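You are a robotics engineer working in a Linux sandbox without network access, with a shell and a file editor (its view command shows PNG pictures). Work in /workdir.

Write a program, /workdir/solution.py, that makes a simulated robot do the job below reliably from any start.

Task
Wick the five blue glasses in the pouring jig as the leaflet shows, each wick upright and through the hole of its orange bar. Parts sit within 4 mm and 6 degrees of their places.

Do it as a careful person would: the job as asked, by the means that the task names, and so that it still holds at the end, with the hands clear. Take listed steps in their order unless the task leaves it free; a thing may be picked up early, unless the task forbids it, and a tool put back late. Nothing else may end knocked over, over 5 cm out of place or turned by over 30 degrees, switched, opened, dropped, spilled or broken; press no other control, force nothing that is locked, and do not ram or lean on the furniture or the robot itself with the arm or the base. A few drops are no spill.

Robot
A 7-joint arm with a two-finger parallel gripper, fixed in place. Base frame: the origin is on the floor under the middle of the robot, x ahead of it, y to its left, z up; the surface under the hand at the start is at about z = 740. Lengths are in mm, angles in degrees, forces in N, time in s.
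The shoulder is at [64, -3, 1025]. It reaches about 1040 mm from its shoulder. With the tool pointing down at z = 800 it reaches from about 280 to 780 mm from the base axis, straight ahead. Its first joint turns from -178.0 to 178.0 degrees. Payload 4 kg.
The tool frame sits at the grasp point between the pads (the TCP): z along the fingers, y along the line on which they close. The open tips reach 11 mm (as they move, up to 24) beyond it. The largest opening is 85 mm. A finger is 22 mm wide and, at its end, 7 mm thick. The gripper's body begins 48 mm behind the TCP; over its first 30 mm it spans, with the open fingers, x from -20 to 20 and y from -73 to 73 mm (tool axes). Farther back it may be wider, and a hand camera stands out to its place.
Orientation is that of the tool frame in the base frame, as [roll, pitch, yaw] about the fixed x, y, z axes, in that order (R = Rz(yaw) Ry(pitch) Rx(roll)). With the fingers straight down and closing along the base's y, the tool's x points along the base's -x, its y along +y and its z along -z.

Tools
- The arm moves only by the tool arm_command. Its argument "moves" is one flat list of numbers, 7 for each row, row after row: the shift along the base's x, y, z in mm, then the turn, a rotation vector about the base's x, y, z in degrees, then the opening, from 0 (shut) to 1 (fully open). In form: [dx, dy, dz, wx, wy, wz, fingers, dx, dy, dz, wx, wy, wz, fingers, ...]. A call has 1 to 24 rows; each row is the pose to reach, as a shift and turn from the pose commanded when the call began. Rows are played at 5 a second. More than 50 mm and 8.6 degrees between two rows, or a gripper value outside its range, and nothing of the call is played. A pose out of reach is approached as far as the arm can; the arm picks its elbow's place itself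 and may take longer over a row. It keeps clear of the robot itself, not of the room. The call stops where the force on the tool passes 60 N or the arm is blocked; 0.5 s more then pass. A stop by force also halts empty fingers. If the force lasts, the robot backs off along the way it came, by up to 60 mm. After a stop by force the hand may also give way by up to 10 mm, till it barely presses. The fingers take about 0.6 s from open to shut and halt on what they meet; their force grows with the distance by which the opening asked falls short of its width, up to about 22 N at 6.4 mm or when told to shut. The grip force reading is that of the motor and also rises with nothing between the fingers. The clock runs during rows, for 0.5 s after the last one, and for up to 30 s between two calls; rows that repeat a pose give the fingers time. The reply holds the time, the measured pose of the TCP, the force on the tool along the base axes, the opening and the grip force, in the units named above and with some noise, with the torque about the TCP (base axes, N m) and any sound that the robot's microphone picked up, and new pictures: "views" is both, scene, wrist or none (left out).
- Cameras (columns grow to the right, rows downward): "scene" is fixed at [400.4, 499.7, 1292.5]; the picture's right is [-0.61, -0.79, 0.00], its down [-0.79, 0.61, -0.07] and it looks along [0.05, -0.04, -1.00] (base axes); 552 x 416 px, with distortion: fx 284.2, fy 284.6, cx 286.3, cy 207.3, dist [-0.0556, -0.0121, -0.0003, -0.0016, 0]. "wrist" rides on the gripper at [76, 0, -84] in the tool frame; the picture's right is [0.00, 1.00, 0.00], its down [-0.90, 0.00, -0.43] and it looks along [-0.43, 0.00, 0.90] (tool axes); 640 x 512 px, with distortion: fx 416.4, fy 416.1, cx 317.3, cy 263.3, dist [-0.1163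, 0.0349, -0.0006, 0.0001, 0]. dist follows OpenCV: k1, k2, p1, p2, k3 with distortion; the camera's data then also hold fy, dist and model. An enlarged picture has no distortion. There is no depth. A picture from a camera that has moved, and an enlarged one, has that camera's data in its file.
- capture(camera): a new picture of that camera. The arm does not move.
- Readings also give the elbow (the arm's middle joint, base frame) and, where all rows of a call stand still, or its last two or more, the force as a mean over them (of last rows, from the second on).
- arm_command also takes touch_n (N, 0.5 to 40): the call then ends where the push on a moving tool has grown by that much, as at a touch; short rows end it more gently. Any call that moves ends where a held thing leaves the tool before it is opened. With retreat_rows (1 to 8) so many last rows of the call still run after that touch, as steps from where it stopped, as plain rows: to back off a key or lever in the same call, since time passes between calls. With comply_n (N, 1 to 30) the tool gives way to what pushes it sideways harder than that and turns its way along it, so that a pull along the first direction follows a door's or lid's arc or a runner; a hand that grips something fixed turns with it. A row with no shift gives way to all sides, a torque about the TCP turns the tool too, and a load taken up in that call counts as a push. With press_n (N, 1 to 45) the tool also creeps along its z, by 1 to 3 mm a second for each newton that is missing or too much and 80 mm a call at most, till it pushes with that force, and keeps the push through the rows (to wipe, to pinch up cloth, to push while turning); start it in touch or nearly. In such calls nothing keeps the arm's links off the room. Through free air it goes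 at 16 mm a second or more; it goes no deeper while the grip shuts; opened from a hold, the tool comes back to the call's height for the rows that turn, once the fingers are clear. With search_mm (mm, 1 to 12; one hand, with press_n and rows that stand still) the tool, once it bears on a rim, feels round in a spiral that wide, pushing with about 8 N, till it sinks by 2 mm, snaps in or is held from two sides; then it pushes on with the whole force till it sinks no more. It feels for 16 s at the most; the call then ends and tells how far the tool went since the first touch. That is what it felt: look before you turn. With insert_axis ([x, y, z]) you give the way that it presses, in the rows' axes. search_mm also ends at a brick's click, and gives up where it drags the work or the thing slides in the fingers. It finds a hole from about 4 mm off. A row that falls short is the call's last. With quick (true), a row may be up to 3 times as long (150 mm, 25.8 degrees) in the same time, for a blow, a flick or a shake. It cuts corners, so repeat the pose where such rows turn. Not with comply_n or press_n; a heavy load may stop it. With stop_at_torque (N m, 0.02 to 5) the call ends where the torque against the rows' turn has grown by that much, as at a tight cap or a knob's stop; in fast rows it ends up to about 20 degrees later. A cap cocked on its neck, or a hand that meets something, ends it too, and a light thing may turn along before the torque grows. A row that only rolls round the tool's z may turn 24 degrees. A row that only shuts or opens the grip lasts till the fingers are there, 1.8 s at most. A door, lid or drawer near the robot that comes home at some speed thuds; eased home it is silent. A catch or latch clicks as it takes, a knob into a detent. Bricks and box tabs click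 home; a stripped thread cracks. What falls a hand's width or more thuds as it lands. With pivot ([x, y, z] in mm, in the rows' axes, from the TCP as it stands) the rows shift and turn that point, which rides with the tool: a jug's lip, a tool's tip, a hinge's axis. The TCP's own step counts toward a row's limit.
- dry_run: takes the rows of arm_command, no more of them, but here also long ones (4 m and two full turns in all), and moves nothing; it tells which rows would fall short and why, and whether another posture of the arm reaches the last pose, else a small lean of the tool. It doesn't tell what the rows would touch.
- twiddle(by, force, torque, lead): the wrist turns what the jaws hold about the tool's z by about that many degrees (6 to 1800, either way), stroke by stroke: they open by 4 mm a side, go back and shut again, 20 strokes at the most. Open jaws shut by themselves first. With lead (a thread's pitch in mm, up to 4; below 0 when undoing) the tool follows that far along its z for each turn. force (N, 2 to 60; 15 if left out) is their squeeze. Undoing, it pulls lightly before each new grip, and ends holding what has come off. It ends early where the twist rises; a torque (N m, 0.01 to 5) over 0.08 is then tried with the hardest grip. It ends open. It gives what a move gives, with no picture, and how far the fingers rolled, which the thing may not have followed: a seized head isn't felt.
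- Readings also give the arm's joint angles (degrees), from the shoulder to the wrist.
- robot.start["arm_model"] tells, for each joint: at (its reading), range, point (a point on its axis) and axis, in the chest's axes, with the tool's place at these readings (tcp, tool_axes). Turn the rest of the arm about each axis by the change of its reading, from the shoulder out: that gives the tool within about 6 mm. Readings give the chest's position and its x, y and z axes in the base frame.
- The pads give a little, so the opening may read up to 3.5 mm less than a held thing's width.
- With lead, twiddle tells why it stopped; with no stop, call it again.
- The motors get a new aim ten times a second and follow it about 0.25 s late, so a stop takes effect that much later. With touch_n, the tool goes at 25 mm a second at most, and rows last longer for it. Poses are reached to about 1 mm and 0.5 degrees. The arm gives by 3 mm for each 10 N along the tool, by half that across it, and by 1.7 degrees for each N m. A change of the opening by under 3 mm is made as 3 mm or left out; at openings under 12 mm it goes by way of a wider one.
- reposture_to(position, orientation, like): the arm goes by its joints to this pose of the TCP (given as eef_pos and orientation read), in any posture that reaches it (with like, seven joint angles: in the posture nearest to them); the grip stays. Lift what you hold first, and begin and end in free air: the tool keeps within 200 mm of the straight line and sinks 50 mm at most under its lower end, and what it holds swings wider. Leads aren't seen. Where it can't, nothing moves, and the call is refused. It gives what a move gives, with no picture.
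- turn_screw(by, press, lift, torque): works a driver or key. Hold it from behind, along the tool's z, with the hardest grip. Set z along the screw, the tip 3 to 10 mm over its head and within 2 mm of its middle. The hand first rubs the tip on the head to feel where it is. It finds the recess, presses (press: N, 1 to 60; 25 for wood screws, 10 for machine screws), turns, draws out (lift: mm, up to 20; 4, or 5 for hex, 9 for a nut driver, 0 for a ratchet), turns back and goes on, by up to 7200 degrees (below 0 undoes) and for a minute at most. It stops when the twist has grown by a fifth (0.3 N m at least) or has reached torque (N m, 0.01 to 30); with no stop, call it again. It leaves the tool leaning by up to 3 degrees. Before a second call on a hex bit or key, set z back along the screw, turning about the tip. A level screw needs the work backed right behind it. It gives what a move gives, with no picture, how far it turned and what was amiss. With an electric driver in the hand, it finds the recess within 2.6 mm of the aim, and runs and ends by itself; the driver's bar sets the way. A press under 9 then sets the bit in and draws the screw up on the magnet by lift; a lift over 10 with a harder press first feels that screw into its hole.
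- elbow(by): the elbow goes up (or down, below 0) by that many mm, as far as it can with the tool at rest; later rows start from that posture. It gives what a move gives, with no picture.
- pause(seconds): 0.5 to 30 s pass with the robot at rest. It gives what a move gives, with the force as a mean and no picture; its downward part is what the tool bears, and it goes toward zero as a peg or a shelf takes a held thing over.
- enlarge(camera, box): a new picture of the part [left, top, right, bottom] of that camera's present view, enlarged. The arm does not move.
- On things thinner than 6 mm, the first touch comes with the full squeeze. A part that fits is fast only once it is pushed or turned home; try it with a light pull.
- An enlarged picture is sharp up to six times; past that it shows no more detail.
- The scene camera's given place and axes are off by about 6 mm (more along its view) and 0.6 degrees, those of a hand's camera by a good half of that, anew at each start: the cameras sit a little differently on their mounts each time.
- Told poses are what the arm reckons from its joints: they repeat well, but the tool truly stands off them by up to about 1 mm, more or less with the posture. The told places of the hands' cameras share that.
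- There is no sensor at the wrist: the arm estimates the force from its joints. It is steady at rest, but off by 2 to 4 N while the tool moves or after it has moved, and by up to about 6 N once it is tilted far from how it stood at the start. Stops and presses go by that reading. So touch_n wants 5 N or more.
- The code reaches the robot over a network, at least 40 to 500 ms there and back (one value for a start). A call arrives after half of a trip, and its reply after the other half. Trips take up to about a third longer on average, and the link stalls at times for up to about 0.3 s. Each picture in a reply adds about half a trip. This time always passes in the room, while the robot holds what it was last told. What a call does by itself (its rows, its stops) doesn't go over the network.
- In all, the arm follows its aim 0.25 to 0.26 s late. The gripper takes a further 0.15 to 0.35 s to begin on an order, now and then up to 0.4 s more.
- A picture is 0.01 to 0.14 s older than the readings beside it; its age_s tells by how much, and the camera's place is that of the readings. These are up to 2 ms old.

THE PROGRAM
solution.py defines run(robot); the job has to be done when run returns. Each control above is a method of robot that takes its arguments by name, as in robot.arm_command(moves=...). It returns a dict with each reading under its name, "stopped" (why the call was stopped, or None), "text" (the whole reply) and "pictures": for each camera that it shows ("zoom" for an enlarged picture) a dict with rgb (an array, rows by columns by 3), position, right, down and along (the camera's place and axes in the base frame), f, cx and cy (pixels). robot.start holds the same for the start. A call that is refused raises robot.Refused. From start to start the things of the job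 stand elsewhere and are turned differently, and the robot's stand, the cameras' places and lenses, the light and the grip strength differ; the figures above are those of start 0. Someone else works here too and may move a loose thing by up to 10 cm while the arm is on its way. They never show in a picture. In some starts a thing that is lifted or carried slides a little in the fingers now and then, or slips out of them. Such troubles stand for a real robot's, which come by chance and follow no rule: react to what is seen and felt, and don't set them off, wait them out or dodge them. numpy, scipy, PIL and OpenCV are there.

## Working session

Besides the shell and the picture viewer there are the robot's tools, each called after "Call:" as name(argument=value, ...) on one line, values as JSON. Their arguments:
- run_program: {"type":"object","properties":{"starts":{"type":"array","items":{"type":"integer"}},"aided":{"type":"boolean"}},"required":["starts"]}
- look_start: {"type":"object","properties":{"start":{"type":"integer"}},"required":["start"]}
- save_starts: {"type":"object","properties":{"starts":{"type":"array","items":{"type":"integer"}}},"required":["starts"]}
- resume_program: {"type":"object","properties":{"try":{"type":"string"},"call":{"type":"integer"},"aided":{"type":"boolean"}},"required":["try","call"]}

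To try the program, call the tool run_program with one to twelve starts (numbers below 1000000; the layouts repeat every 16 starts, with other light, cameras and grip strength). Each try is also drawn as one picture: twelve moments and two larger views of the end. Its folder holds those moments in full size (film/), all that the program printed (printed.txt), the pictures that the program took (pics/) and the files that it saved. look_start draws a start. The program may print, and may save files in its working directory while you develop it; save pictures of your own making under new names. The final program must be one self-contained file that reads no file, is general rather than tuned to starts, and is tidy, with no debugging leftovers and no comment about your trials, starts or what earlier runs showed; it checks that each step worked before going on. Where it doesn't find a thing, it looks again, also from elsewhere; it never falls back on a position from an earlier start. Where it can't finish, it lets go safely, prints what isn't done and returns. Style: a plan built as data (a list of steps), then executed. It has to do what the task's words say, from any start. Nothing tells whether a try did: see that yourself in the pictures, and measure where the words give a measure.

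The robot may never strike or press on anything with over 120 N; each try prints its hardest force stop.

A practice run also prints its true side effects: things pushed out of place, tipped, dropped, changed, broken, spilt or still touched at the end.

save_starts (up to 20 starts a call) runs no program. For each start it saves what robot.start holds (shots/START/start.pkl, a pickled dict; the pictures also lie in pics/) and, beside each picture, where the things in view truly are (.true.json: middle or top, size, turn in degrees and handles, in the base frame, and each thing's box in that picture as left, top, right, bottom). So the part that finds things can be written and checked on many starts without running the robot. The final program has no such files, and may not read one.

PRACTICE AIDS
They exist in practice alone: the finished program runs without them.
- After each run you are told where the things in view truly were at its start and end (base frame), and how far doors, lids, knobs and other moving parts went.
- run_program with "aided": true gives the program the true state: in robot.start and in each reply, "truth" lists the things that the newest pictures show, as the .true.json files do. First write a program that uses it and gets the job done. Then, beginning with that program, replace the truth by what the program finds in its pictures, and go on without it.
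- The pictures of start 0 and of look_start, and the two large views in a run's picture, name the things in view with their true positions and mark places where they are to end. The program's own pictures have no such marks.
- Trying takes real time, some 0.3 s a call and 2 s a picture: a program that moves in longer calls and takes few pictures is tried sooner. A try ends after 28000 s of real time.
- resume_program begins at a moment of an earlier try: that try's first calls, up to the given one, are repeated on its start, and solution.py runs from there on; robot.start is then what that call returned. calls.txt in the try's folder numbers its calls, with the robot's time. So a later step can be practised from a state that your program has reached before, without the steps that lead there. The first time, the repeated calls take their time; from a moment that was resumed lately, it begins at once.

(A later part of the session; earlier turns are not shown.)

```bash
cd /workdir && ls && wc -l src/*.py && cat build.sh && cat src/10_head.py src/20_view.py
```

```text
base.py
build.sh
cal.pkl
cam.py
dev.py
devtail.py
drops.py
ed.py
exams.py
exp1.py
exp2.py
exp3.py
exp4.py
exp5.py
exp6.py
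exp7.py
fin.py
fit0.py
lay.py
lays.py
nopath.pkl
o1.txt
o2.txt
pics
plansim.py
rep.py
runs
seg.py
shots
solution.py
src
src_v1
src_v2
start0
t1.py
t10.py
t11.py
t12.py
t13.py
t14.py
t15.py
t16.py
t17.py
t18.py
t19.py
t2.py
t20.py
t21.py
t22.py
t23.py
t24.py
t25.py
t26.py
t27.py
t28.py
t29.py
t3.py
t30.py
t31.py
t32.py
t33.py
t34.py
t35.py
t36.py
t37.py
t38.py
t39.py
t4.py
t5.py
t6.py
t7.py
t8.py
t9.py
vis.py
  144 src/10_head.py
  272 src/20_view.py
   84 src/30_jig.py
  197 src/40_parts.py
   81 src/50_fallen.py
  183 src/60_arm.py
  302 src/70_bench.py
  397 src/80_job.py
   53 src/90_run.py
 1713 total
#!/bin/bash
cd /workdir
if [ "$1" = final ]; then cat src/*.py | grep -v '^ *note(' > solution.py; else cat src/*.py devtail.py > solution.py; fi
python -c "import ast;ast.parse(open('/workdir/solution.py').read())" && wc -l solution.py
"""Wick five glasses: glasses into the jig, wicks into the glasses, bars over the wicks.

Lengths are in mm and angles in degrees, in the robot's base frame unless noted.
"""
import itertools
from collections import Counter
from dataclasses import dataclass
from typing import Callable

import cv2
import numpy as np
from scipy.ndimage import gaussian_filter1d, label, map_coordinates, maximum_filter
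from scipy.optimize import least_squares
from scipy.sparse.csgraph import dijkstra
from scipy.spatial.transform import Rotation

# The parts.
COUNT = 5
TABLE_Z = 740.0
JIG_SIZE = np.array([380.0, 75.0, 20.0])
SEAT_PITCH, SEAT_RADIUS, SEAT_FLOOR = 75.0, 23.3, 6.2
RACK_SIZE = np.array([210.0, 34.0, 9.5])
RACK_PITCH, RACK_FLOOR = 42.0, 4.0
GLASS_HEIGHT, GLASS_RADIUS, GLASS_FOOT, GLASS_FLOOR = 60.0, 26.0, 18.0, 7.0
WICK_LENGTH, ROD_RADIUS, DISC_RADIUS = 100.0, 1.5, 10.0
BAR_SIZE = np.array([76.0, 24.0, 15.0])
BAR_PLATE, BAR_FOOT, HOLE_RADIUS = 8.0, 9.0, 2.2
TOPPLED = 45.0  # A part that tilts by more than this counts as lying.
LEAFLET_WIDTH, LEAFLET_LENGTH, LEAFLET_DEPTH, LEAFLET_LEAN = 420.0, 297.0, 145.0, 15.0

# The robot.
UPPER_ARM, FOREARM, HAND_LENGTH = 420.9, 314.4, 309.5
SHOULDER = np.array([60.0, 0.0, 1025.0])
OPEN = 85.0
CAMERA_AT = np.array([76.7, 0.0, -84.2])
CAMERA_LOOKS = np.array([-0.43, 0.0, 0.903])
FINGERS_DOWN = np.diag([1.0, -1.0, -1.0])
UP = np.array([0.0, 0.0, 1.0])


class Trouble(Exception):
    """A step did not go as planned; it may be tried again."""


# ---------------------------------------------------------------- geometry

def turn(axes, angles):
    return Rotation.from_euler(axes, angles, degrees=True).as_matrix()


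def turn_by(vector):
    return Rotation.from_rotvec(vector, degrees=True).as_matrix()


def wrap(angle, period=360.0):
    return (angle + period / 2) % period - period / 2


def unit(vector):
    return vector / np.linalg.norm(vector, axis=-1, keepdims=True)


def bearing(vector):
    return float(np.degrees(np.arctan2(vector[1], vector[0])))


def level(angle):
    """The horizontal unit vector with this bearing."""
    return turn("z", angle)[:, 0]


def at_height(point, z):
    return np.array([point[0], point[1], z], float)


def apart(a, b):
    """Horizontal distance."""
    return float(np.hypot(a[0] - b[0], a[1] - b[1]))


def ramp(values, low, high):
    return np.clip((values - low) / (high - low), 0, 1)


def circle(count):
    """Radial and tangent unit vectors round the z axis."""
    a = np.linspace(0, 2 * np.pi, count, endpoint=False)
    return np.stack([np.cos(a), np.sin(a), 0 * a], 1), np.stack([-np.sin(a), np.cos(a), 0 * a], 1)


@dataclass(eq=False)
class Pose:
    """A rigid frame: origin p and axes R."""
    p: np.ndarray
    R: np.ndarray

    @staticmethod
    def flat(point, yaw):
        return Pose(np.array(point, float), turn("z", yaw))

    @staticmethod
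    def hand(point, head, lean=0.0, roll=0.0):
        """Tool pose: the camera's side points along `head`, and the fingers lean that way."""
        return Pose(np.array(point, float), turn("ZYX", [head, -lean, roll]) @ FINGERS_DOWN)

    def __matmul__(self, other):
        return Pose(self.p + self.R @ other.p, self.R @ other.R)

    def inverse(self):
        back = np.linalg.inv(self.R)
        return Pose(-back @ self.p, back)

    def outer(self, points):
        return np.asarray(points, float) @ self.R.T + self.p

    def inner(self, points):
        return (np.asarray(points, float) - self.p) @ self.R

    def shifted(self, by):
        return Pose(self.p + by, self.R)

    def nudged(self, x):
        """Shifted by x[:3] and turned by x[3:], both in its own axes."""
        return self @ Pose(np.asarray(x[:3], float), turn_by(x[3:6]))

    def hand_angles(self):
        """Head, lean and roll of a tool pose."""
        return Rotation.from_matrix(self.R @ FINGERS_DOWN).as_euler("ZYX", degrees=True) * [1, -1, 1]

    def angle_to(self, other):
        """The angle between the two z axes."""
        return float(np.degrees(np.arccos(np.clip(self.R[:, 2] @ other.R[:, 2], -1, 1))))

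    @property
    def yaw(self):
        return bearing(self.R[:, 0])

    @property
    def roll(self):
        return float(np.degrees(np.arctan2(self.R[2, 1], self.R[2, 2])))

    @property
    def tilt(self):
        return float(np.degrees(np.arccos(np.clip(self.R[2, 2], -1, 1))))


# ---------------------------------------------------------------- pictures

class Mount:
    """How a camera differs from its told data (shift, turn, focal length), and its colour for grey."""

    def __init__(self):
        self.error = np.zeros(7)
        self.grey = None


class View:
    """One picture with its camera model; `screen` is a pose with boxes that block the sight."""

    def __init__(self, picture, mount, screen=None):
        self.mount, self.screen = mount, screen
        rgb = np.asarray(picture["rgb"], np.float32)
        if mount.grey is None:
            mount.grey = grey_of(rgb)
        self.rgb = rgb / mount.grey.astype(np.float32)
        u, _, vt = np.linalg.svd(np.column_stack([picture["right"], picture["down"], picture["along"]]))
        self.told = Pose(np.array(picture["position"], float), u @ vt)
        self.told_focal = np.array([picture["f"], picture.get("fy", picture["f"])], float)
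        self.centre = np.array([picture["cx"], picture["cy"]], float)
        self.dist = np.array(picture.get("dist", np.zeros(5)), float)
        self.size = np.array(rgb.shape[1::-1])
        self.channels = {}

    @property
    def pose(self):
        return self.told.nudged(self.mount.error)

    @property
    def focal(self):
        return self.told_focal * (1 + self.mount.error[6])

    def project(self, points):
        local = self.pose.inner(points)
        depth = np.maximum(local[..., 2], 1e-3)
        x, y = local[..., 0] / depth, local[..., 1] / depth
        k1, k2, p1, p2, k3 = self.dist
        r = np.minimum(x * x + y * y, 2.0)
        radial = 1 + r * (k1 + r * (k2 + r * k3))
        bent = np.stack([x * radial + 2 * p1 * x * y + p2 * (r + 2 * x * x),
                         y * radial + 2 * p2 * x * y + p1 * (r + 2 * y * y)], -1)
        return np.clip(bent * self.focal + self.centre, -2e4, 2e4)

    def rays(self, pixels):
        bent = (np.asarray(pixels, float) - self.centre) / self.focal
        flat = cv2.undistortPoints(bent.reshape(-1, 1, 2), np.eye(3), self.dist).reshape(bent.shape)
        return np.concatenate([flat, np.ones_like(flat[..., :1])], -1) @ self.pose.R.T

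    def on_plane(self, pixels, z):
        rays, eye = self.rays(pixels), self.pose.p
        return eye + rays * ((z - eye[2]) / np.minimum(rays[..., 2], -0.05))[..., None]

    def shows(self, points, margin=0.0):
        pixels = self.project(points)
        return np.all((pixels >= margin) & (pixels <= self.size - 1 - margin), -1)

    def unscreened(self, points):
        if self.screen is None:
            return np.ones(np.shape(points)[:-1], bool)
        frame, boxes = self.screen
        eye = frame.inner(self.pose.p)
        cuts = (boxes - eye[:, None]) / ((frame.inner(points) - eye)[..., None, :, None] + 1e-9)
        enter, leave = cuts.min(-1).max(-1), cuts.max(-1).min(-1)
        return ~np.any((enter < leave) & (enter < 1) & (leave > 0), -1)

    def blot_out(self, clouds):
        """Add the channel "hidden": 1 where the fingers or one of these clouds of points appear."""
        mask = np.zeros(self.rgb.shape[:2], np.uint8)
        frame, boxes = self.screen
        for cloud in clouds + [frame.outer(box_corners(box[None])) for box in boxes[:6]]:
            cv2.fillConvexPoly(mask, cv2.convexHull(np.int32(self.project(cloud))), 1)
        self.channels["hidden"] = cv2.dilate(mask, np.ones((9, 9))).astype(np.float32)

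    def scale_at(self, point):
        """Pixels per mm."""
        return self.focal[0] / max(self.pose.inner(point)[2], 1.0)

    def channel(self, name):
        """Brightness on a log scale, or a colour contrast that does not depend on the shading."""
        if name not in self.channels:
            red, green, blue = np.moveaxis(cv2.GaussianBlur(self.rgb, (0, 0), 0.7) + 0.06, -1, 0)
            self.channels[name] = {
                "light": lambda: np.log((red + green + blue) / 3),
                "dark": lambda: -np.log((red + green + blue) / 3),
                "warm": lambda: (red - blue) / (red + blue),
                "cold": lambda: (blue - red) / (red + blue),
                "red": lambda: (red - green) / (red + green),
                "blue": lambda: np.log(blue),
                "cream": lambda: 0.5 * self.channel("light") - 5 * np.abs(self.channel("warm") - 0.06),
                "thin": lambda: unlike_around(self.channel("light")) + unlike_around(4 * self.channel("warm")),
            }[name]().astype(np.float32)
        return self.channels[name]

    def sample(self, name, points):
        """A channel's values where these points appear; NaN outside the picture."""
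        pixels = self.project(points)
        return map_coordinates(self.channel(name), [pixels[..., 1], pixels[..., 0]], order=1, cval=np.nan)


def unlike_around(image):
    """By how much each pixel differs from most of those near it."""
    levels = np.uint8(np.clip(128 + 60 * image, 0, 255))
    return np.abs(levels - cv2.medianBlur(levels, 15).astype(np.float32)) / 60


def grey_of(rgb):
    """The colour of the neutral surfaces that fill most of a picture."""
    pixels = cv2.blur(rgb, (5, 5))[::4, ::4].reshape(-1, 3) + 1.0
    pixels = pixels[pixels.sum(1) > 0.8 * np.median(pixels.sum(1))]
    tint = np.log(pixels[:, [0, 2]] / pixels[:, [1]])
    neutral = np.linalg.norm(tint - np.median(tint, 0), axis=1) < 0.08
    return np.median(pixels[neutral] if neutral.sum() > 50 else pixels, 0)


def ground_of(view, z, step, margin=0.0):
    """A level grid of points over all that a view shows at this height within the robot's reach."""
    corners = view.on_plane([[0, 0], [view.size[0], 0], [0, view.size[1]], view.size, view.centre], z)[:, :2]
    low, high = np.clip(corners.min(0), -1100, 1000), np.clip(corners.max(0), -1000, 1100)
    return grid(Pose.flat(at_height((low + high) / 2, z), 0), *((high - low) / 2 + margin), step)


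def grid(frame, half_x, half_y, step):
    """Points on a frame's xy plane, rows along its y and columns along its x."""
    nx, ny = int(half_x / step), int(half_y / step)
    x, y = np.meshgrid(np.arange(-nx, nx + 1) * step, np.arange(-ny, ny + 1) * step)
    return frame.outer(np.stack([x, y, 0 * x], -1))


def find_edges(view, channel, points, tangents, normals, reach, least):
    """Seek, within `reach` mm of each model point, where the channel falls along the normal."""
    pixels = view.project(points)
    along = view.project(points + tangents) - pixels
    scale = view.focal[0] / np.maximum(view.pose.inner(points)[:, 2], 1.0)
    along = unit(along + 1e-9)
    across = np.stack([along[:, 1], -along[:, 0]], 1)
    across *= np.where(np.sum(across * (view.project(points + normals) - pixels), 1) < 0, -1, 1)[:, None]
    span = np.clip(reach * np.median(scale), 2.5, 60)
    steps = np.arange(-span, span + 0.01, 0.5)
    spots = (pixels[:, None, None] + steps[None, :, None, None] * across[:, None, None]
             + np.arange(-2, 3)[None, None, :, None] * along[:, None, None])

    def fall_of(image):
        profile = map_coordinates(image, [spots[..., 1], spots[..., 0]], order=1, cval=np.nan).mean(2)
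        return -2 * gaussian_filter1d(profile, 1.5, order=1, axis=1, mode="nearest")

    fall = fall_of(view.channel(channel))
    seen = ~np.isnan(fall).any(1)
    fall, rows = np.nan_to_num(fall), np.arange(len(points))
    coarse = fall.argmax(1)
    found = seen & (fall[rows, coarse] > least) & (coarse > 0) & (coarse < len(steps) - 1)
    # A colour contrast peaks a little on the darker side; the plain colours show where the edge is.
    change = np.nan_to_num(np.linalg.norm([fall_of(view.rgb[..., k]) for k in range(3)], axis=0))
    peak = np.clip((change * (np.abs(np.arange(len(steps)) - coarse[:, None]) <= 3)).argmax(1), 1, len(steps) - 2)
    before, top, after = (change[rows, peak + k] for k in (-1, 0, 1))
    fine = steps[peak] + 0.25 * (before - after) / np.minimum(before - 2 * top + after, -1e-9)
    offset = np.where((top >= before) & (top >= after), fine, steps[coarse])
    return pixels + np.where(found, offset, 0)[:, None] * across, across / scale[:, None], found, seen


def fit_edges(views, outline, pose, spread, reaches, about=None, mount_spread=None):
    """Move a model until its outline lies on the edges in the views.

    `outline(view, pose)` lists groups (channel, points, tangents, normals, least contrast) in the
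    model's frame. `spread` is how far the pose may be shifted and turned, in its own frame or in
    the frame `about`. With `mount_spread` the camera's mount is fitted too, with the open fingers
    as a second model. Returns the pose and the share of the outline in sight that lies on an edge.
    """
    mount, about = views[0].mount, about or pose
    local, calibrating = about.inverse() @ pose, mount_spread is not None
    spread = np.r_[spread, mount_spread if calibrating else []]
    x = np.r_[np.zeros(6), mount.error if calibrating else []]

    def misses(x):
        if calibrating:
            mount.error = x[6:].copy()
        moved = about.nudged(x) @ local
        return np.concatenate([np.sum((view.project((fixed or moved).outer(points)) - targets) * across, 1)
                               for view, fixed, points, targets, across in matches])

    def residuals(x):
        miss = misses(x) / max(0.3, reach / 5)
        return np.r_[np.sign(miss) * np.sqrt(np.log1p(miss * miss)), x / spread]

    for reach in reaches:
        moved, matches, visible, total = about.nudged(x) @ local, [], 0, 0
        for view in views:
            groups = [(None, group) for group in outline(view, moved)]
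            groups += [(view.screen[0], group) for group in FINGER_OUTLINE] if calibrating else []
            for fixed, (channel, points, tangents, normals, least) in groups:
                frame = fixed or moved
                targets, across, found, seen = find_edges(
                    view, channel, frame.outer(points), tangents @ frame.R.T, normals @ frame.R.T, reach, least)
                if fixed is None:
                    seen &= view.unscreened(frame.outer(points))
                matches.append((view, fixed, points[found & seen], targets[found & seen], across[found & seen]))
                visible, total = visible + seen.sum(), total + len(seen)
        if sum(len(match[2]) for match in matches) < 12:
            return moved, 0.0
        x = least_squares(residuals, x, x_scale=spread, max_nfev=12).x
    return about.nudged(x) @ local, float(np.sum(np.abs(misses(x)) < 0.9) / max(visible, 0.6 * total / len(views)))


def seek_outline(view, outline, poses, radius, step=1.0):
    """Slide the model level, in each of the poses, to where its outline has the most contrast."""
    best, shifts = (-1.0, poses[0]), int(radius / step)
    eye, centre = view.pose.p, poses[0].outer(outline(view, poses[0])[0][1]).mean(0)
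    half = shifts + int(70 / step)
    ground = grid(Pose.flat(centre, 0), (half + 0.5) * step, (half + 0.5) * step, step)
    channel, _, _, _, least = outline(view, poses[0])[0]
    image = np.where(view.unscreened(ground), view.sample(channel, ground), np.nan)
    side = max(step, 1.2 / view.scale_at(centre), 0.8)
    for pose in poses:
        _, points, _, normals, _ = outline(view, pose)[0]
        cells = []
        for sign in (-1, 1):
            rays = pose.outer(points + sign * side * normals) - eye
            flat = eye + rays * ((centre[2] - eye[2]) / rays[:, 2:])
            cells.append(np.clip(np.rint((flat - centre)[:, 1::-1] / step).astype(int) + half - shifts,
                                 0, 2 * (half - shifts)))
        score = np.zeros((2 * shifts + 1,) * 2, np.float32)
        for (r0, c0), (r1, c1) in zip(*cells):
            fall = image[r0:r0 + len(score), c0:c0 + len(score)] - image[r1:r1 + len(score), c1:c1 + len(score)]
            score += np.nan_to_num(np.clip(fall / (5 * least), -1, 1)) / len(points)
        row, column = np.unravel_index(score.argmax(), score.shape)
        if score[row, column] > best[0]:
            best = (float(score[row, column]), pose.shifted(step * np.array([column - shifts, row - shifts, 0.0])))
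    return best[1], best[0]


def block_edges(size, spacing):
    """Points on a block's edges and the normals of the two faces that meet there.

    The block's frame sits in the middle of its bottom face.
    """
    edges, axes = [], np.eye(3)
    for along in range(3):
        first, second = np.delete(np.arange(3), along)
        half = size[along] / 2 - 2.0
        run = np.linspace(-half, half, max(2, int(2 * half / spacing)))
        for one, other in itertools.product((-1, 1), repeat=2):
            middle = (one * axes[first] + other * axes[second] + UP) * size / 2
            edges += [(middle + step * axes[along], one * axes[first], other * axes[second]) for step in run]
    return np.array(edges)


def silhouette(view, pose, edges):
    """Points, tangents and outward normals of the edges that bound the model in this view."""
    sight = unit(pose.inner(view.pose.p) - edges[:, 0])
    facing = np.sum(edges[:, 1:] * sight[:, None], 2) > 0
    edges, sight = edges[facing[:, 0] != facing[:, 1]], sight[facing[:, 0] != facing[:, 1]]
    tangents = np.cross(edges[:, 1], edges[:, 2])
    normals = unit(np.cross(tangents, sight))
    return edges[:, 0], tangents, normals * np.sign(np.sum(normals * (edges[:, 1] + edges[:, 2]), 1))[:, None]


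def finger_outline():
    """Edges of the open fingers' rounded tips that stand out against the table, in the tool frame."""
    x, y, z = np.eye(3)
    rows = []
    for side in (-1, 1):
        rows += [([-11.0, side * OPEN / 2, depth], z, -side * y) for depth in np.linspace(-12, 5, 12)]
        rows += [([across, side * OPEN / 2, 11.0], x, -side * y) for across in np.linspace(-6, 6, 10)]
        rows += [([9.5, side * (OPEN / 2 + out), 11.0], y, x) for out in np.linspace(1.5, 5.5, 8)]
    return [("dark", *map(np.array, zip(*rows)), 0.03)]


FINGER_OUTLINE = finger_outline()
```

```bash
cd /workdir && cat src/30_jig.py src/40_parts.py
```

```text
# ---------------------------------------------------------------- the jig, the rack and the leaflet

def seek_block(view, likeness, z, size, step, border):
    """The flat pose at which a block of this size best matches `likeness(points)`, and its score."""
    points = ground_of(view, z, step, size[0] / 2)
    image = np.nan_to_num(likeness(points)).astype(np.float32)
    local = grid(Pose.flat([0, 0, 0], 0), *[size[0] / 2 + 2 * border] * 2, step)
    best = (-1.0, None)
    for yaw in np.arange(0, 180, 2.0):
        beyond = np.abs(local @ turn("z", yaw))[..., :2] - size[:2] / 2
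        inside, rim = beyond.max(-1) < 0, (beyond.max(-1) > step) & (beyond.max(-1) < step + border)
        ends = rim & (beyond[..., 0] > 0)
        kernel = inside / inside.sum() - 0.8 * (rim & ~ends) / (rim & ~ends).sum() - 0.2 * ends / ends.sum()
        score = cv2.filter2D(image, -1, kernel.astype(np.float32), borderType=cv2.BORDER_CONSTANT)
        spot = np.unravel_index(score.argmax(), score.shape)
        if score[spot] > best[0]:
            best = (float(score[spot]), Pose.flat(at_height(points[spot], z - size[2]), yaw))
    return best[1], best[0]


def seek_jig(view):
    """The long dark-brown block, with its y axis pointing away from the robot."""
    def brown(points):
        return (ramp(view.sample("warm", points), 0.05, 0.12) * ramp(view.sample("red", points), 0.04, 0.09)
                * ramp(-view.sample("light", points), 0.05, 0.25))

    pose, score = seek_block(view, brown, TABLE_Z + JIG_SIZE[2], JIG_SIZE, 5.0, 15.0)
    if pose.R[:, 1] @ (pose.p - SHOULDER) < 0:
        pose = Pose.flat(pose.p, pose.yaw + 180)
    return pose, score


def seek_rack(view):
    """The narrow block of light wood that holds the wicks."""
    def wooden(points):
        return (ramp(view.sample("warm", points), 0.08, 0.16) * ramp(-view.sample("red", points), -0.22, -0.16)
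                * ramp(view.sample("light", points), -0.7, -0.5))

    return seek_block(view, wooden, TABLE_Z + RACK_SIZE[2], RACK_SIZE, 3.0, 9.0)


def jig_outline(view, pose):
    return [("warm", *silhouette(view, pose, block_edges(JIG_SIZE, 4.0)), 0.012)]


def rack_outline(view, pose):
    return [("warm", *silhouette(view, pose, block_edges(RACK_SIZE, 3.0)), 0.012)]


def leaflet_face(across, up):
    """Points on the leaflet, whose frame sits in the middle of its front bottom edge."""
    across, up = np.broadcast_arrays(across, up)
    return np.stack([across, 0 * up, up], -1) @ turn("x", -LEAFLET_LEAN).T


def seek_leaflet(views, jig):
    """Where, behind the jig, pale paper borders on darker ground: first its foot, then its sides."""
    def best_of(poses, inside, outside, **contrasts):
        points = np.array([pose.outer([outside, inside]) for pose in poses])
        steps = [np.min([np.diff(view.sample(name, points), axis=1)[:, 0] / full
                         for name, full in contrasts.items()], 0) for view in views]
        steps = np.clip(np.concatenate(steps, 1), -0.3, 1)
        scores = np.nansum(steps, 1) / np.maximum(np.isfinite(steps).sum(1), len(inside))
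        return poses[scores.argmax()], float(scores.max())

    run, rise = np.linspace(-0.42, 0.42, 40) * LEAFLET_WIDTH, np.repeat(np.linspace(8, 110, 15), 2)
    side, half = np.tile([-1, 1], 15), LEAFLET_WIDTH / 2
    pose, foot = best_of([jig @ Pose.flat([0, back, 0], yaw) for back in np.arange(45, 220, 2.0)
                          for yaw in np.arange(-30, 30.1, 0.75)],
                         leaflet_face(run, 3.5), leaflet_face(run, 0) - [0, 4, 0], light=0.06, red=0.012)
    pose, sides = best_of([pose @ Pose.flat([shift, 0, 0], 0) for shift in np.arange(-160, 161, 1.5)],
                          leaflet_face(side * (half - 3.5), rise), leaflet_face(side * (half + 3.5), rise), light=0.1)
    return pose, min(foot, sides)


def behind_leaflet(view, leaflet, points):
    """Whether the leaflet stands between the camera and the points."""
    face = leaflet @ Pose(np.zeros(3), turn("x", -LEAFLET_LEAN))
    eye, ends = face.inner(view.pose.p), face.inner(points)
    share = eye[1] / (eye[1] - ends[..., 1] + 1e-9)
    cut = eye + share[..., None] * (ends - eye)
    return (share > 0) & (share < 1) & (np.abs(cut[..., 0]) < LEAFLET_WIDTH / 2) & (cut[..., 2] < LEAFLET_LENGTH)


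# ---------------------------------------------------------------- the parts

def bar_edges():
    """A block with a gap between its two feet."""
    edges = block_edges(BAR_SIZE, 2.0)
    x, z = np.abs(edges[:, 0, 0]), edges[:, 0, 2]
    feet = BAR_SIZE[0] / 2 - BAR_FOOT
    edges[(z == 0) & (x < feet - 3), 0, 2] = BAR_SIZE[2] - BAR_PLATE
    return edges[(z > 0) | (x > feet + 3)]


BAR_EDGES = bar_edges()


def bar_outline(view, pose):
    groups = [("warm", *silhouette(view, pose, BAR_EDGES), 0.03)]
    if view.scale_at(pose.p) > 2 and pose.tilt < TOPPLED:
        radial, tangents = circle(16)
        far_wall = radial @ pose.inner(view.pose.p) < 0
        rim = radial * HOLE_RADIUS + np.outer(BAR_SIZE[2] - 1.5 * far_wall, UP)
        groups.append(("warm", rim, tangents, -radial, 0.02))
    return groups


def rim_curve(count=96):
    """Points and tangents along a glass's rim: eight petals, one of them on the x axis."""
    def curve(angle):
        dip = 1 - np.abs(np.cos(4 * angle)) ** 0.65
        radius = GLASS_RADIUS - 0.3 - 4.7 * dip
        return np.stack([radius * np.cos(angle), radius * np.sin(angle), GLASS_HEIGHT - 1 - 3.7 * dip], 1)

    angle = (np.arange(count) + 0.5) * 2 * np.pi / count
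    return curve(angle), unit(curve(angle + 0.01) - curve(angle - 0.01))


RIM_POINTS, RIM_TANGENTS = rim_curve()


def cone_edges(sides=24):
    """The glass as a plain cone with flat sides, in the form that block_edges gives."""
    radial, tangents = circle(sides)
    foot, rim = 0.96 * GLASS_FOOT * radial, 0.96 * GLASS_RADIUS * radial + (GLASS_HEIGHT - 1.5) * UP
    walls, up = unit(np.cross(tangents, rim - foot)), np.tile(UP, (sides, 1))
    skew = tangents * np.tan(np.pi / sides)
    edges = [(foot + share * (rim - foot), unit(walls - skew), unit(walls + skew)) for share in np.linspace(0.1, 0.9, 12)]
    return np.concatenate([np.stack(edge, 1) for edge in edges + [(foot, walls, -up), (rim, walls, up)]])


CONE_EDGES = cone_edges()


def cone_outline(view, pose):
    return [("cold", *silhouette(view, pose, CONE_EDGES), 0.008)]


def glass_outline(view, pose):
    """The rim of a standing glass, or the whole of one that lies."""
    if pose.tilt > TOPPLED:
        return cone_outline(view, pose)
    normals = unit(np.cross(RIM_TANGENTS, pose.inner(view.pose.p) - RIM_POINTS))
    return [("cold", RIM_POINTS + 0.95 * normals, RIM_TANGENTS, normals, 0.008)]


def rod_outline(view, pose, length=30):
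    """The two sides of a wick's upper end."""
    axis = np.outer(np.linspace(WICK_LENGTH - length, WICK_LENGTH - 3, 16), UP)
    side = unit(np.cross(UP, pose.inner(view.pose.p)))
    normals = np.repeat([side, -side], len(axis), 0)
    return [("cream", np.r_[axis, axis] + ROD_RADIUS * normals, np.tile(UP, (len(normals), 1)), normals, 0.06)]


def wick_outline(view, pose):
    """The edge of the wick's metal foot, and as much of the rod as does not appear against the foot."""
    radial, tangents = circle(40)
    eye = pose.inner(view.pose.p)
    lowest = np.clip(1.2 * DISC_RADIUS * abs(eye[2]) / (np.hypot(*eye[:2]) + 1), 12, 80)
    return [("blue", radial * DISC_RADIUS + UP, tangents, radial, 0.03)] + rod_outline(view, pose, WICK_LENGTH - lowest)


def block_cloud(size, spacing):
    """Points on the top and the sides of a block."""
    half = np.asarray(size, float) / 2
    points = np.stack(np.meshgrid(*[np.linspace(-h, h, int(2 * h / spacing) + 2) for h in half]), -1).reshape(-1, 3)
    return points[np.any(np.abs(points[:, :2]) == half[:2], 1) | (points[:, 2] == half[2])] + half[2] * UP


def round_cloud(*rings):
    """Points on rings round the z axis, each given by its radius and height."""
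    return np.concatenate([circle(int(radius) + 1)[0] * radius + z * UP for radius, z in rings])


@dataclass(eq=False)
class Kind:
    """A kind of part. Its frame sits in the middle of its underside."""
    name: str
    size: np.ndarray
    cloud: np.ndarray
    outline: Callable
    colour: Callable
    symmetry: float
    seated_z: float
    seated_yaw: float
    rests: tuple


GLASS = Kind("glass", np.array([2 * GLASS_RADIUS, 2 * GLASS_RADIUS, GLASS_HEIGHT]),
             round_cloud(*zip(np.linspace(GLASS_FOOT, GLASS_RADIUS, 7), np.linspace(0, GLASS_HEIGHT, 7))),
             glass_outline, lambda view, points: ramp(view.sample("cold", points), 0.03, 0.09),
             45.0, SEAT_FLOOR, 0.0, (0, 84))
WICK = Kind("wick", np.array([2 * DISC_RADIUS, 2 * DISC_RADIUS, WICK_LENGTH]),
            round_cloud((DISC_RADIUS, 0), *[(ROD_RADIUS, z) for z in np.linspace(5, WICK_LENGTH, 16)]),
            wick_outline, lambda view, points: (ramp(view.sample("thin", points), 0.04, 0.14)
                                                * ramp(view.sample("cream", points), -0.5, -0.3)),
            0.0, SEAT_FLOOR + GLASS_FLOOR, 0.0, (0, 95))
BAR = Kind("bar", BAR_SIZE, block_cloud(BAR_SIZE, 7.0),
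           bar_outline, lambda view, points: (ramp(view.sample("warm", points), 0.2, 0.35)
                                              * ramp(view.sample("red", points), 0.14, 0.2)
                                              * ramp(view.sample("light", points), -0.55, -0.35)),
           180.0, SEAT_FLOOR + GLASS_HEIGHT + BAR_PLATE - BAR_SIZE[2], 90.0, (0, 90, -90, 180))
KINDS = (GLASS, WICK, BAR)


@dataclass(eq=False)
class Part:
    """One part; `astray` if it has fallen, so that a plain look over the table may miss it."""
    kind: Kind
    pose: Pose
    astray: bool = False

    @property
    def toppled(self):
        return self.pose.tilt > TOPPLED

    @property
    def upright(self):
        return self.pose.tilt < 4

    @property
    def cloud(self):
        return self.pose.outer(self.kind.cloud)

    @property
    def middle(self):
        return self.pose.outer(self.kind.size[2] / 2 * UP)

    @property
    def lift(self):
        """How far its lowest point is above the table."""
        return self.cloud[:, 2].min() - TABLE_Z


STANDING = [6, 6, 0.01, 0.01, 0.01, 5]


def locate(kind, view, near, radius):
    """The upright pose, within `radius` of `near` and at its height, that fits best, and how well."""
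    yaws = np.arange(0, max(kind.symmetry, 1), 5.0)
    pose, _ = seek_outline(view, kind.outline, [Pose.flat(near, yaw) for yaw in yaws], radius)
    return fit_edges([view], kind.outline, pose, STANDING, [2.5, 1.2])


def patches(kind, view):
    """Rough places on the table where a view shows a patch of this kind's colour."""
    ground = ground_of(view, TABLE_Z + 0.75 * kind.size[2], 4.0)
    colour = cv2.GaussianBlur(np.nan_to_num(kind.colour(view, ground)).astype(np.float32), (0, 0), 3.0)
    return ground[(colour == maximum_filter(colour, 9)) & (colour > 0.3)]


def locate_held(kind, view, tool, held):
    """The part's pose in the tool frame, allowing for a slide since it was at `held`, and the fit."""
    def refined(pose, spread=(3, 1, 4, 1.5, 5, 1.5)):
        spread = np.r_[spread[:5], 5 if kind is GLASS else spread[5]]
        pose, share = fit_edges([view], kind.outline, pose, spread, [2.0, 1.2, 0.8], about=tool)
        return tool.inverse() @ pose, share

    fits = [refined(tool @ held)]
    yaws = np.arange(-20, 21, 5.0) if kind is GLASS else [0.0]
    sinks = (0, 5, 11, 18, 27, 36) if kind is WICK else (0, 5, 11, 18)
    for sink, swing in itertools.product(sinks, (0, 6, -6, 13, -13)):
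        if max(share for _, share in fits) > 0.85:
            break
        slid = (tool.nudged([0, 0, 0, 0, swing, 0]) @ held).shifted(-sink * UP)
        twins = [slid @ Pose.flat([0, 0, 0], yaw) for yaw in yaws]
        fits.append(refined(seek_outline(view, kind.outline, twins, 4.0)[0]))
    best, still = max(fits, key=lambda fit: fit[1]), refined(tool @ held, (0.3, 0.3, 0.3, 0.05, 0.05, 0.3))
    # A small tilt is hard to tell from noise, so it counts only where the part would not fit without it.
    if still[1] > best[1] - 0.06 and still[0].angle_to(best[0]) < (3 if kind is GLASS else 8):
        return still
    return best


def on_table(view, point):
    """Whether the grey table top shows round this point."""
    ring = at_height(point, TABLE_Z) + np.concatenate([radius * circle(24)[0] for radius in (30, 45)])
    return np.mean((np.abs(view.sample("warm", ring)) < 0.06) & (view.sample("light", ring) > -0.6)) > 0.2
```

```bash
cd /workdir && cat src/50_fallen.py src/60_arm.py
```

```text
# ---------------------------------------------------------------- parts that have fallen

def resting(kind, roll):
    """A part rolled about its x axis, with its middle over the origin and its lowest point at zero."""
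    pose = Pose(np.zeros(3), turn("x", roll)) @ Pose.flat(-kind.size[2] / 2 * UP, 0)
    return pose.shifted(-pose.outer(kind.cloud)[:, 2].min() * UP)


def nearest_rest(part):
    return min(part.kind.rests, key=lambda rest: abs(wrap(rest - part.pose.roll)))


def axes_along(axis):
    """Axes with this z axis and a level x axis."""
    return turn("ZX", [bearing(axis) + 90, np.degrees(np.arccos(np.clip(axis[2], -1, 1)))])


def blobs(kind, views, centre, known):
    """The largest clusters of points above the table that have a kind's colour in all views, or in most."""
    space = np.array([grid(centre.shifted(z * UP), 215, 240, 2.5) for z in range(3, 125, 3)])
    ayes = noes = 0
    for view in views:
        view.blot_out(known)
        colour = np.where(view.sample("hidden", space) < 0.5, kind.colour(view, space), np.nan)
        ayes, noes = ayes + (colour > 0.5), noes + (colour < 0.25)
    for agreed in ((ayes >= 2) & (noes == 0), (ayes >= 2) & (ayes > 2 * noes)):
        labels = label(maximum_filter(agreed, 3))[0] * agreed
        sizes = np.bincount(labels.ravel())[1:]
        yield from (space[labels == k + 1] for k in np.argsort(-sizes)[:3] if sizes[k] > 12)


def rough_poses(kind, cloud):
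    """The poses in which a part might fill this cloud of points."""
    middle = cloud.mean(0)
    axis = np.linalg.svd(cloud - middle, full_matrices=False)[2][0]
    if kind is WICK:
        runs = [(up, (cloud - middle) @ up) for up in (axis, -axis)]
        return [Pose(middle + start * up, axes_along(up))
                for up, run in runs for start in (run.min(), run.max() - WICK_LENGTH)]
    if kind is BAR:
        turns = [turn("ZX", [bearing(axis), rest]) for rest in kind.rests]
    else:
        turns = [np.eye(3)] + [axes_along(level(yaw)) for yaw in range(0, 360, 30)]
    return [Pose(middle - R[:, 2] * kind.size[2] / 2, R) for R in turns]


def refit(outline, views, part, spread, reaches):
    """Fit a part in any attitude; `spread` is for shifts of its middle and turns about the base's axes."""
    pose, share = fit_edges(views, outline, part.pose, spread, reaches, Pose.flat(part.middle, 0))
    if part.kind is WICK or outline is cone_outline or (part.kind is GLASS and part.toppled):
        pose = Pose(pose.p, axes_along(pose.R[:, 2]))
    return Part(part.kind, pose, astray=True), share


def polish(views, part, spread):
    """The closest fit near a rough one."""
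    kind, pose = part.kind, part.pose
    if not part.toppled:
        twins = [pose @ Pose.flat([0, 0, 0], yaw) for yaw in range(0, 45 if kind is GLASS else 1, 5)]
        pose, _ = max((seek_outline(view, kind.outline, twins, 8) for view in views), key=lambda found: found[1])
    return refit(kind.outline, views, Part(kind, pose), spread, [4, 2, 1.2])


def locate_fallen(kind, views, clouds):
    """The part that best fills one of these clouds of points, or None, and how well it fits the views.

    It is taken to lie on the table, or else level on something, unless it fits clearly better aslant.
    """
    outline, aslant, fits = cone_outline if kind is GLASS else kind.outline, [6, 6, 8, 10, 10, 10], []
    roughs = [refit(outline, views, Part(kind, pose), aslant, [8, 4, 2, 1.2])
              for cloud in clouds for pose in rough_poses(kind, cloud)]
    for rough, _ in sorted(roughs, key=lambda fit: -fit[1])[:4]:
        low = Part(kind, Pose.flat(at_height(rough.middle, TABLE_Z), rough.pose.yaw) @ resting(kind, nearest_rest(rough)))
        raised = Part(kind, low.pose.shifted(rough.middle - low.middle))
        for start, spread, handicap in ((low, STANDING, 0), (raised, [6, 6, 6, 0.01, 0.01, 5], 0.06), (rough, aslant, 0.1)):
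            part, share = polish(views, start, spread)
            if part.lift > -2:
                fits.append((part, share - handicap))
    return max(fits, key=lambda fit: fit[1], default=(None, 0.0))


# ---------------------------------------------------------------- the arm

def joints_for(pose):
    """Joint angles that reach a tool pose with the elbow up, or None."""
    wrist = pose.p - HAND_LENGTH * pose.R[:, 2] - SHOULDER
    span = np.linalg.norm(wrist)
    if not UPPER_ARM - FOREARM < span < UPPER_ARM + FOREARM:
        return None
    swing = np.arctan2(wrist[1], wrist[0])
    elbow = np.arccos((span ** 2 - UPPER_ARM ** 2 - FOREARM ** 2) / (2 * UPPER_ARM * FOREARM))
    pitch = np.arccos(wrist[2] / span) - np.arccos((UPPER_ARM ** 2 + span ** 2 - FOREARM ** 2) / (2 * UPPER_ARM * span))
    rest = turn("ZY", np.degrees([swing, pitch + elbow])).T @ pose.R
    return np.degrees([swing, pitch, 0.0, elbow, -np.arctan2(rest[1, 2], rest[0, 2]),
                       np.arccos(np.clip(rest[2, 2], -1, 1)), np.arctan2(rest[2, 1], rest[2, 0])])


def ease(pose):
    """Degrees left before the arm is stretched, folded, at a joint's end or with its wrist straight."""
    q = joints_for(pose)
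    if q is None:
        return -90.0
    return min(q[3] - 16, 138 - q[3], q[5] - 16, 112 - q[5], 100 - abs(q[4]), 168 - abs(q[6]))


def unwound_angles(pose):
    """Hand angles, with the head counted so that the last joint never has to pass its end."""
    angles, q = pose.hand_angles(), joints_for(pose)
    middle = bearing(pose.p - SHOULDER) if q is None else q[0] + q[6]
    angles[0] = middle + wrap(angles[0] - middle)
    return angles


def between(start, goal, step, swing, gentle=False):
    """Tool poses from start (left out) to goal, at most `step` mm and `swing` degrees apart."""
    first, last = unwound_angles(start), unwound_angles(goal)
    length = max(np.linalg.norm(goal.p - start.p) / step, np.linalg.norm(last - first) / swing)
    strides = np.ones(max(1, int(np.ceil(length + (1.0 if gentle else 0.0)))))
    if gentle and len(strides) > 2:
        strides[[0, -1]] = 0.5
    return [Pose.hand(start.p + share * (goal.p - start.p), *(first + share * (last - first)))
            for share in np.cumsum(strides) / strides.sum()]


def tip_reach(opening):
    """How far the fingertips stand beyond the TCP."""
    return np.sqrt(57.15 ** 2 - (opening / 2 - 5.8) ** 2) - 32.8


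def hand_boxes(opening):
    """The hand as boxes in the tool frame: rows of x, y and z bounds."""
    tip, pad = tip_reach(opening), opening / 2
    finger = [(-11, 11, pad, pad + 7, tip - 7, tip), (-11, 11, pad, pad + 14, tip - 42, tip - 6),
              (-19, 19, pad, pad + 30, tip - 66, tip - 42)]
    links = 58 + 0.18 * opening
    body = [(-20, 20, -links, links, -105, -48), (-38, 38, -43, 43, -150, -78), (-56, -30, -20, 20, -130, -75),
            (30, 99, -23, 23, -120, -76), (30, 80, -47, 47, -190, -125), (-45, 45, -45, 45, -360, -140)]
    mirrored = [(x0, x1, -y1, -y0, z0, z1) for x0, x1, y0, y1, z0, z1 in finger]
    return np.array(finger + mirrored + body, float).reshape(-1, 3, 2)


def box_corners(boxes):
    picks = np.array(list(itertools.product((0, 1), repeat=3)))
    return boxes[:, np.arange(3), picks].reshape(-1, 3)


def gap_to_boxes(points, boxes, far=60.0):
    """Distance from the nearest point to the boxes, up to `far`; below zero inside one."""
    near = points[np.all((points > boxes[..., 0].min(0) - far) & (points < boxes[..., 1].max(0) + far), 1)]
    if not len(near):
        return far
    beyond = np.abs(near[:, None] - boxes.mean(2)) - (boxes[..., 1] - boxes[..., 0]) / 2
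    gaps = np.sqrt((np.maximum(beyond, 0) ** 2).sum(2)) + np.minimum(beyond.max(2), 0)
    return min(far, float(gaps.min()))


class Arm:
    """Moves the tool and takes pictures, and keeps track of the pose that was last commanded."""

    def __init__(self, robot):
        self.robot = robot
        self.mount = Mount()
        self.reading = robot.start
        self.aim = self.pose
        self.opening = min(OPEN, robot.start["width"])

    @property
    def pose(self):
        return Pose(np.array(self.reading["eef_pos"], float), turn("xyz", self.reading["orientation"]))

    @property
    def width(self):
        return self.reading["width"]

    @property
    def gripping(self):
        """Whether anything keeps the fingers from closing as far as they were told."""
        return self.width > 1.03 * self.opening + 0.35

    def play(self, poses, **options):
        """Run through the poses; returns why the arm stopped early, or None."""
        for first in range(0, len(poses), 20):
            part, rows = poses[first:first + 20], []
            for pose in part:
                twist = Rotation.from_matrix(pose.R @ self.aim.R.T).as_rotvec(degrees=True)
                rows += [*(pose.p - self.aim.p), *twist, self.opening / OPEN]
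            self.reading = self.robot.arm_command(moves=[float(value) for value in rows], **options)
            short = [f"{key}: {text}" for key, text in self.reading.items() if key.startswith("out of reach")]
            stopped = self.reading["stopped"] or (short[0] if short else None)
            self.aim = self.pose if stopped or np.linalg.norm(self.pose.p - part[-1].p) > 2.5 else part[-1]
            if stopped:
                return stopped
        return None

    def go(self, *goals, step=40.0, settle=3):
        """Move through free air."""
        poses, start = [], self.aim
        for goal in goals:
            poses += between(start, goal, step, 8.0, gentle=True) + [goal]
            start = goal
        stopped = self.play(poses + poses[-1:] * settle)
        if stopped:
            raise Trouble(stopped)

    def lift_elbow(self):
        """The elbow drifts aside as the arm moves; bring it back over the hand, where it is out of the way."""
        joints = joints_for(self.pose)
        if joints is not None:
            sunk = SHOULDER[2] + UPPER_ARM * np.cos(np.radians(joints[1])) - self.reading["elbow"][2]
            if sunk > 20:
                self.reading = self.robot.elbow(by=float(sunk))
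                note("elbow", sunk, SHOULDER[2] + UPPER_ARM * np.cos(np.radians(joints[1])) - self.reading["elbow"][2], self.aim.inverse() @ self.pose)

    def rise(self, by):
        """Straight up, as far as the arm's reach allows."""
        goals = (self.aim.shifted(height * UP) for height in np.arange(by, 0, -10.0))
        self.go(next((goal for goal in goals if ease(goal) > 0), self.aim), step=15.0)

    def lower(self, goal, step, near=2.0):
        """Down to the goal, or until the tool meets something; returns by how much it stayed above.

        The force reading wavers on the move, so a touch that is not `near` the goal is felt for twice.
        """
        while True:
            before = self.pose.p[2]
            stopped = self.play(between(self.aim, goal, step, 2.0), touch_n=6.0)
            if stopped and "force on the tool" not in stopped:
                raise Trouble(stopped)
            above = self.pose.p[2] - goal.p[2]
            if not stopped or above < near or before - self.pose.p[2] < 1.5:
                return above
            step = min(step, 2.5)

    def grip(self, opening, rows=5):
        self.opening = float(np.clip(opening, 0, OPEN))
        self.play([self.aim] * rows)

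    def view_of(self, picture):
        """The camera's place is taken from the tool's, so that the two share their errors."""
        picture = {**picture, "position": self.pose.outer(CAMERA_AT)}
        return View(picture, self.mount, (self.pose, hand_boxes(self.width)[:7]))

    def look(self):
        return self.view_of(self.robot.capture(camera="wrist")["pictures"]["wrist"])

    def look_at(self, view, points, most=5.0):
        """An enlarged picture of these points, which `view`, taken from here, should show."""
        pixels = np.clip(view.project(points), 0, view.size)
        low, high = pixels.min(0), pixels.max(0)
        size = view.size * np.clip(np.max((high - low) / view.size), 1 / most, 1)
        corner = np.clip((low + high - size) / 2, 0, view.size - size)
        box = [int(value) for value in (*corner, *(corner + size))]
        return self.view_of(self.robot.enlarge(camera="wrist", box=box)["pictures"]["zoom"])


def camera_aimed(target, distance, head, lean):
    """The tool pose from which the hand's camera looks at a target, or the nearest within easy reach."""
    pose = Pose.hand(target, head, lean)
    pose = pose.shifted(-pose.R @ (CAMERA_AT + distance * CAMERA_LOOKS))
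    outward = level(bearing(pose.p - SHOULDER))
    tries = (pose.shifted(by * outward) for by in sorted(range(-400, 200, 10), key=abs))
    return next((near for near in tries if ease(near) >= 8), pose)
```

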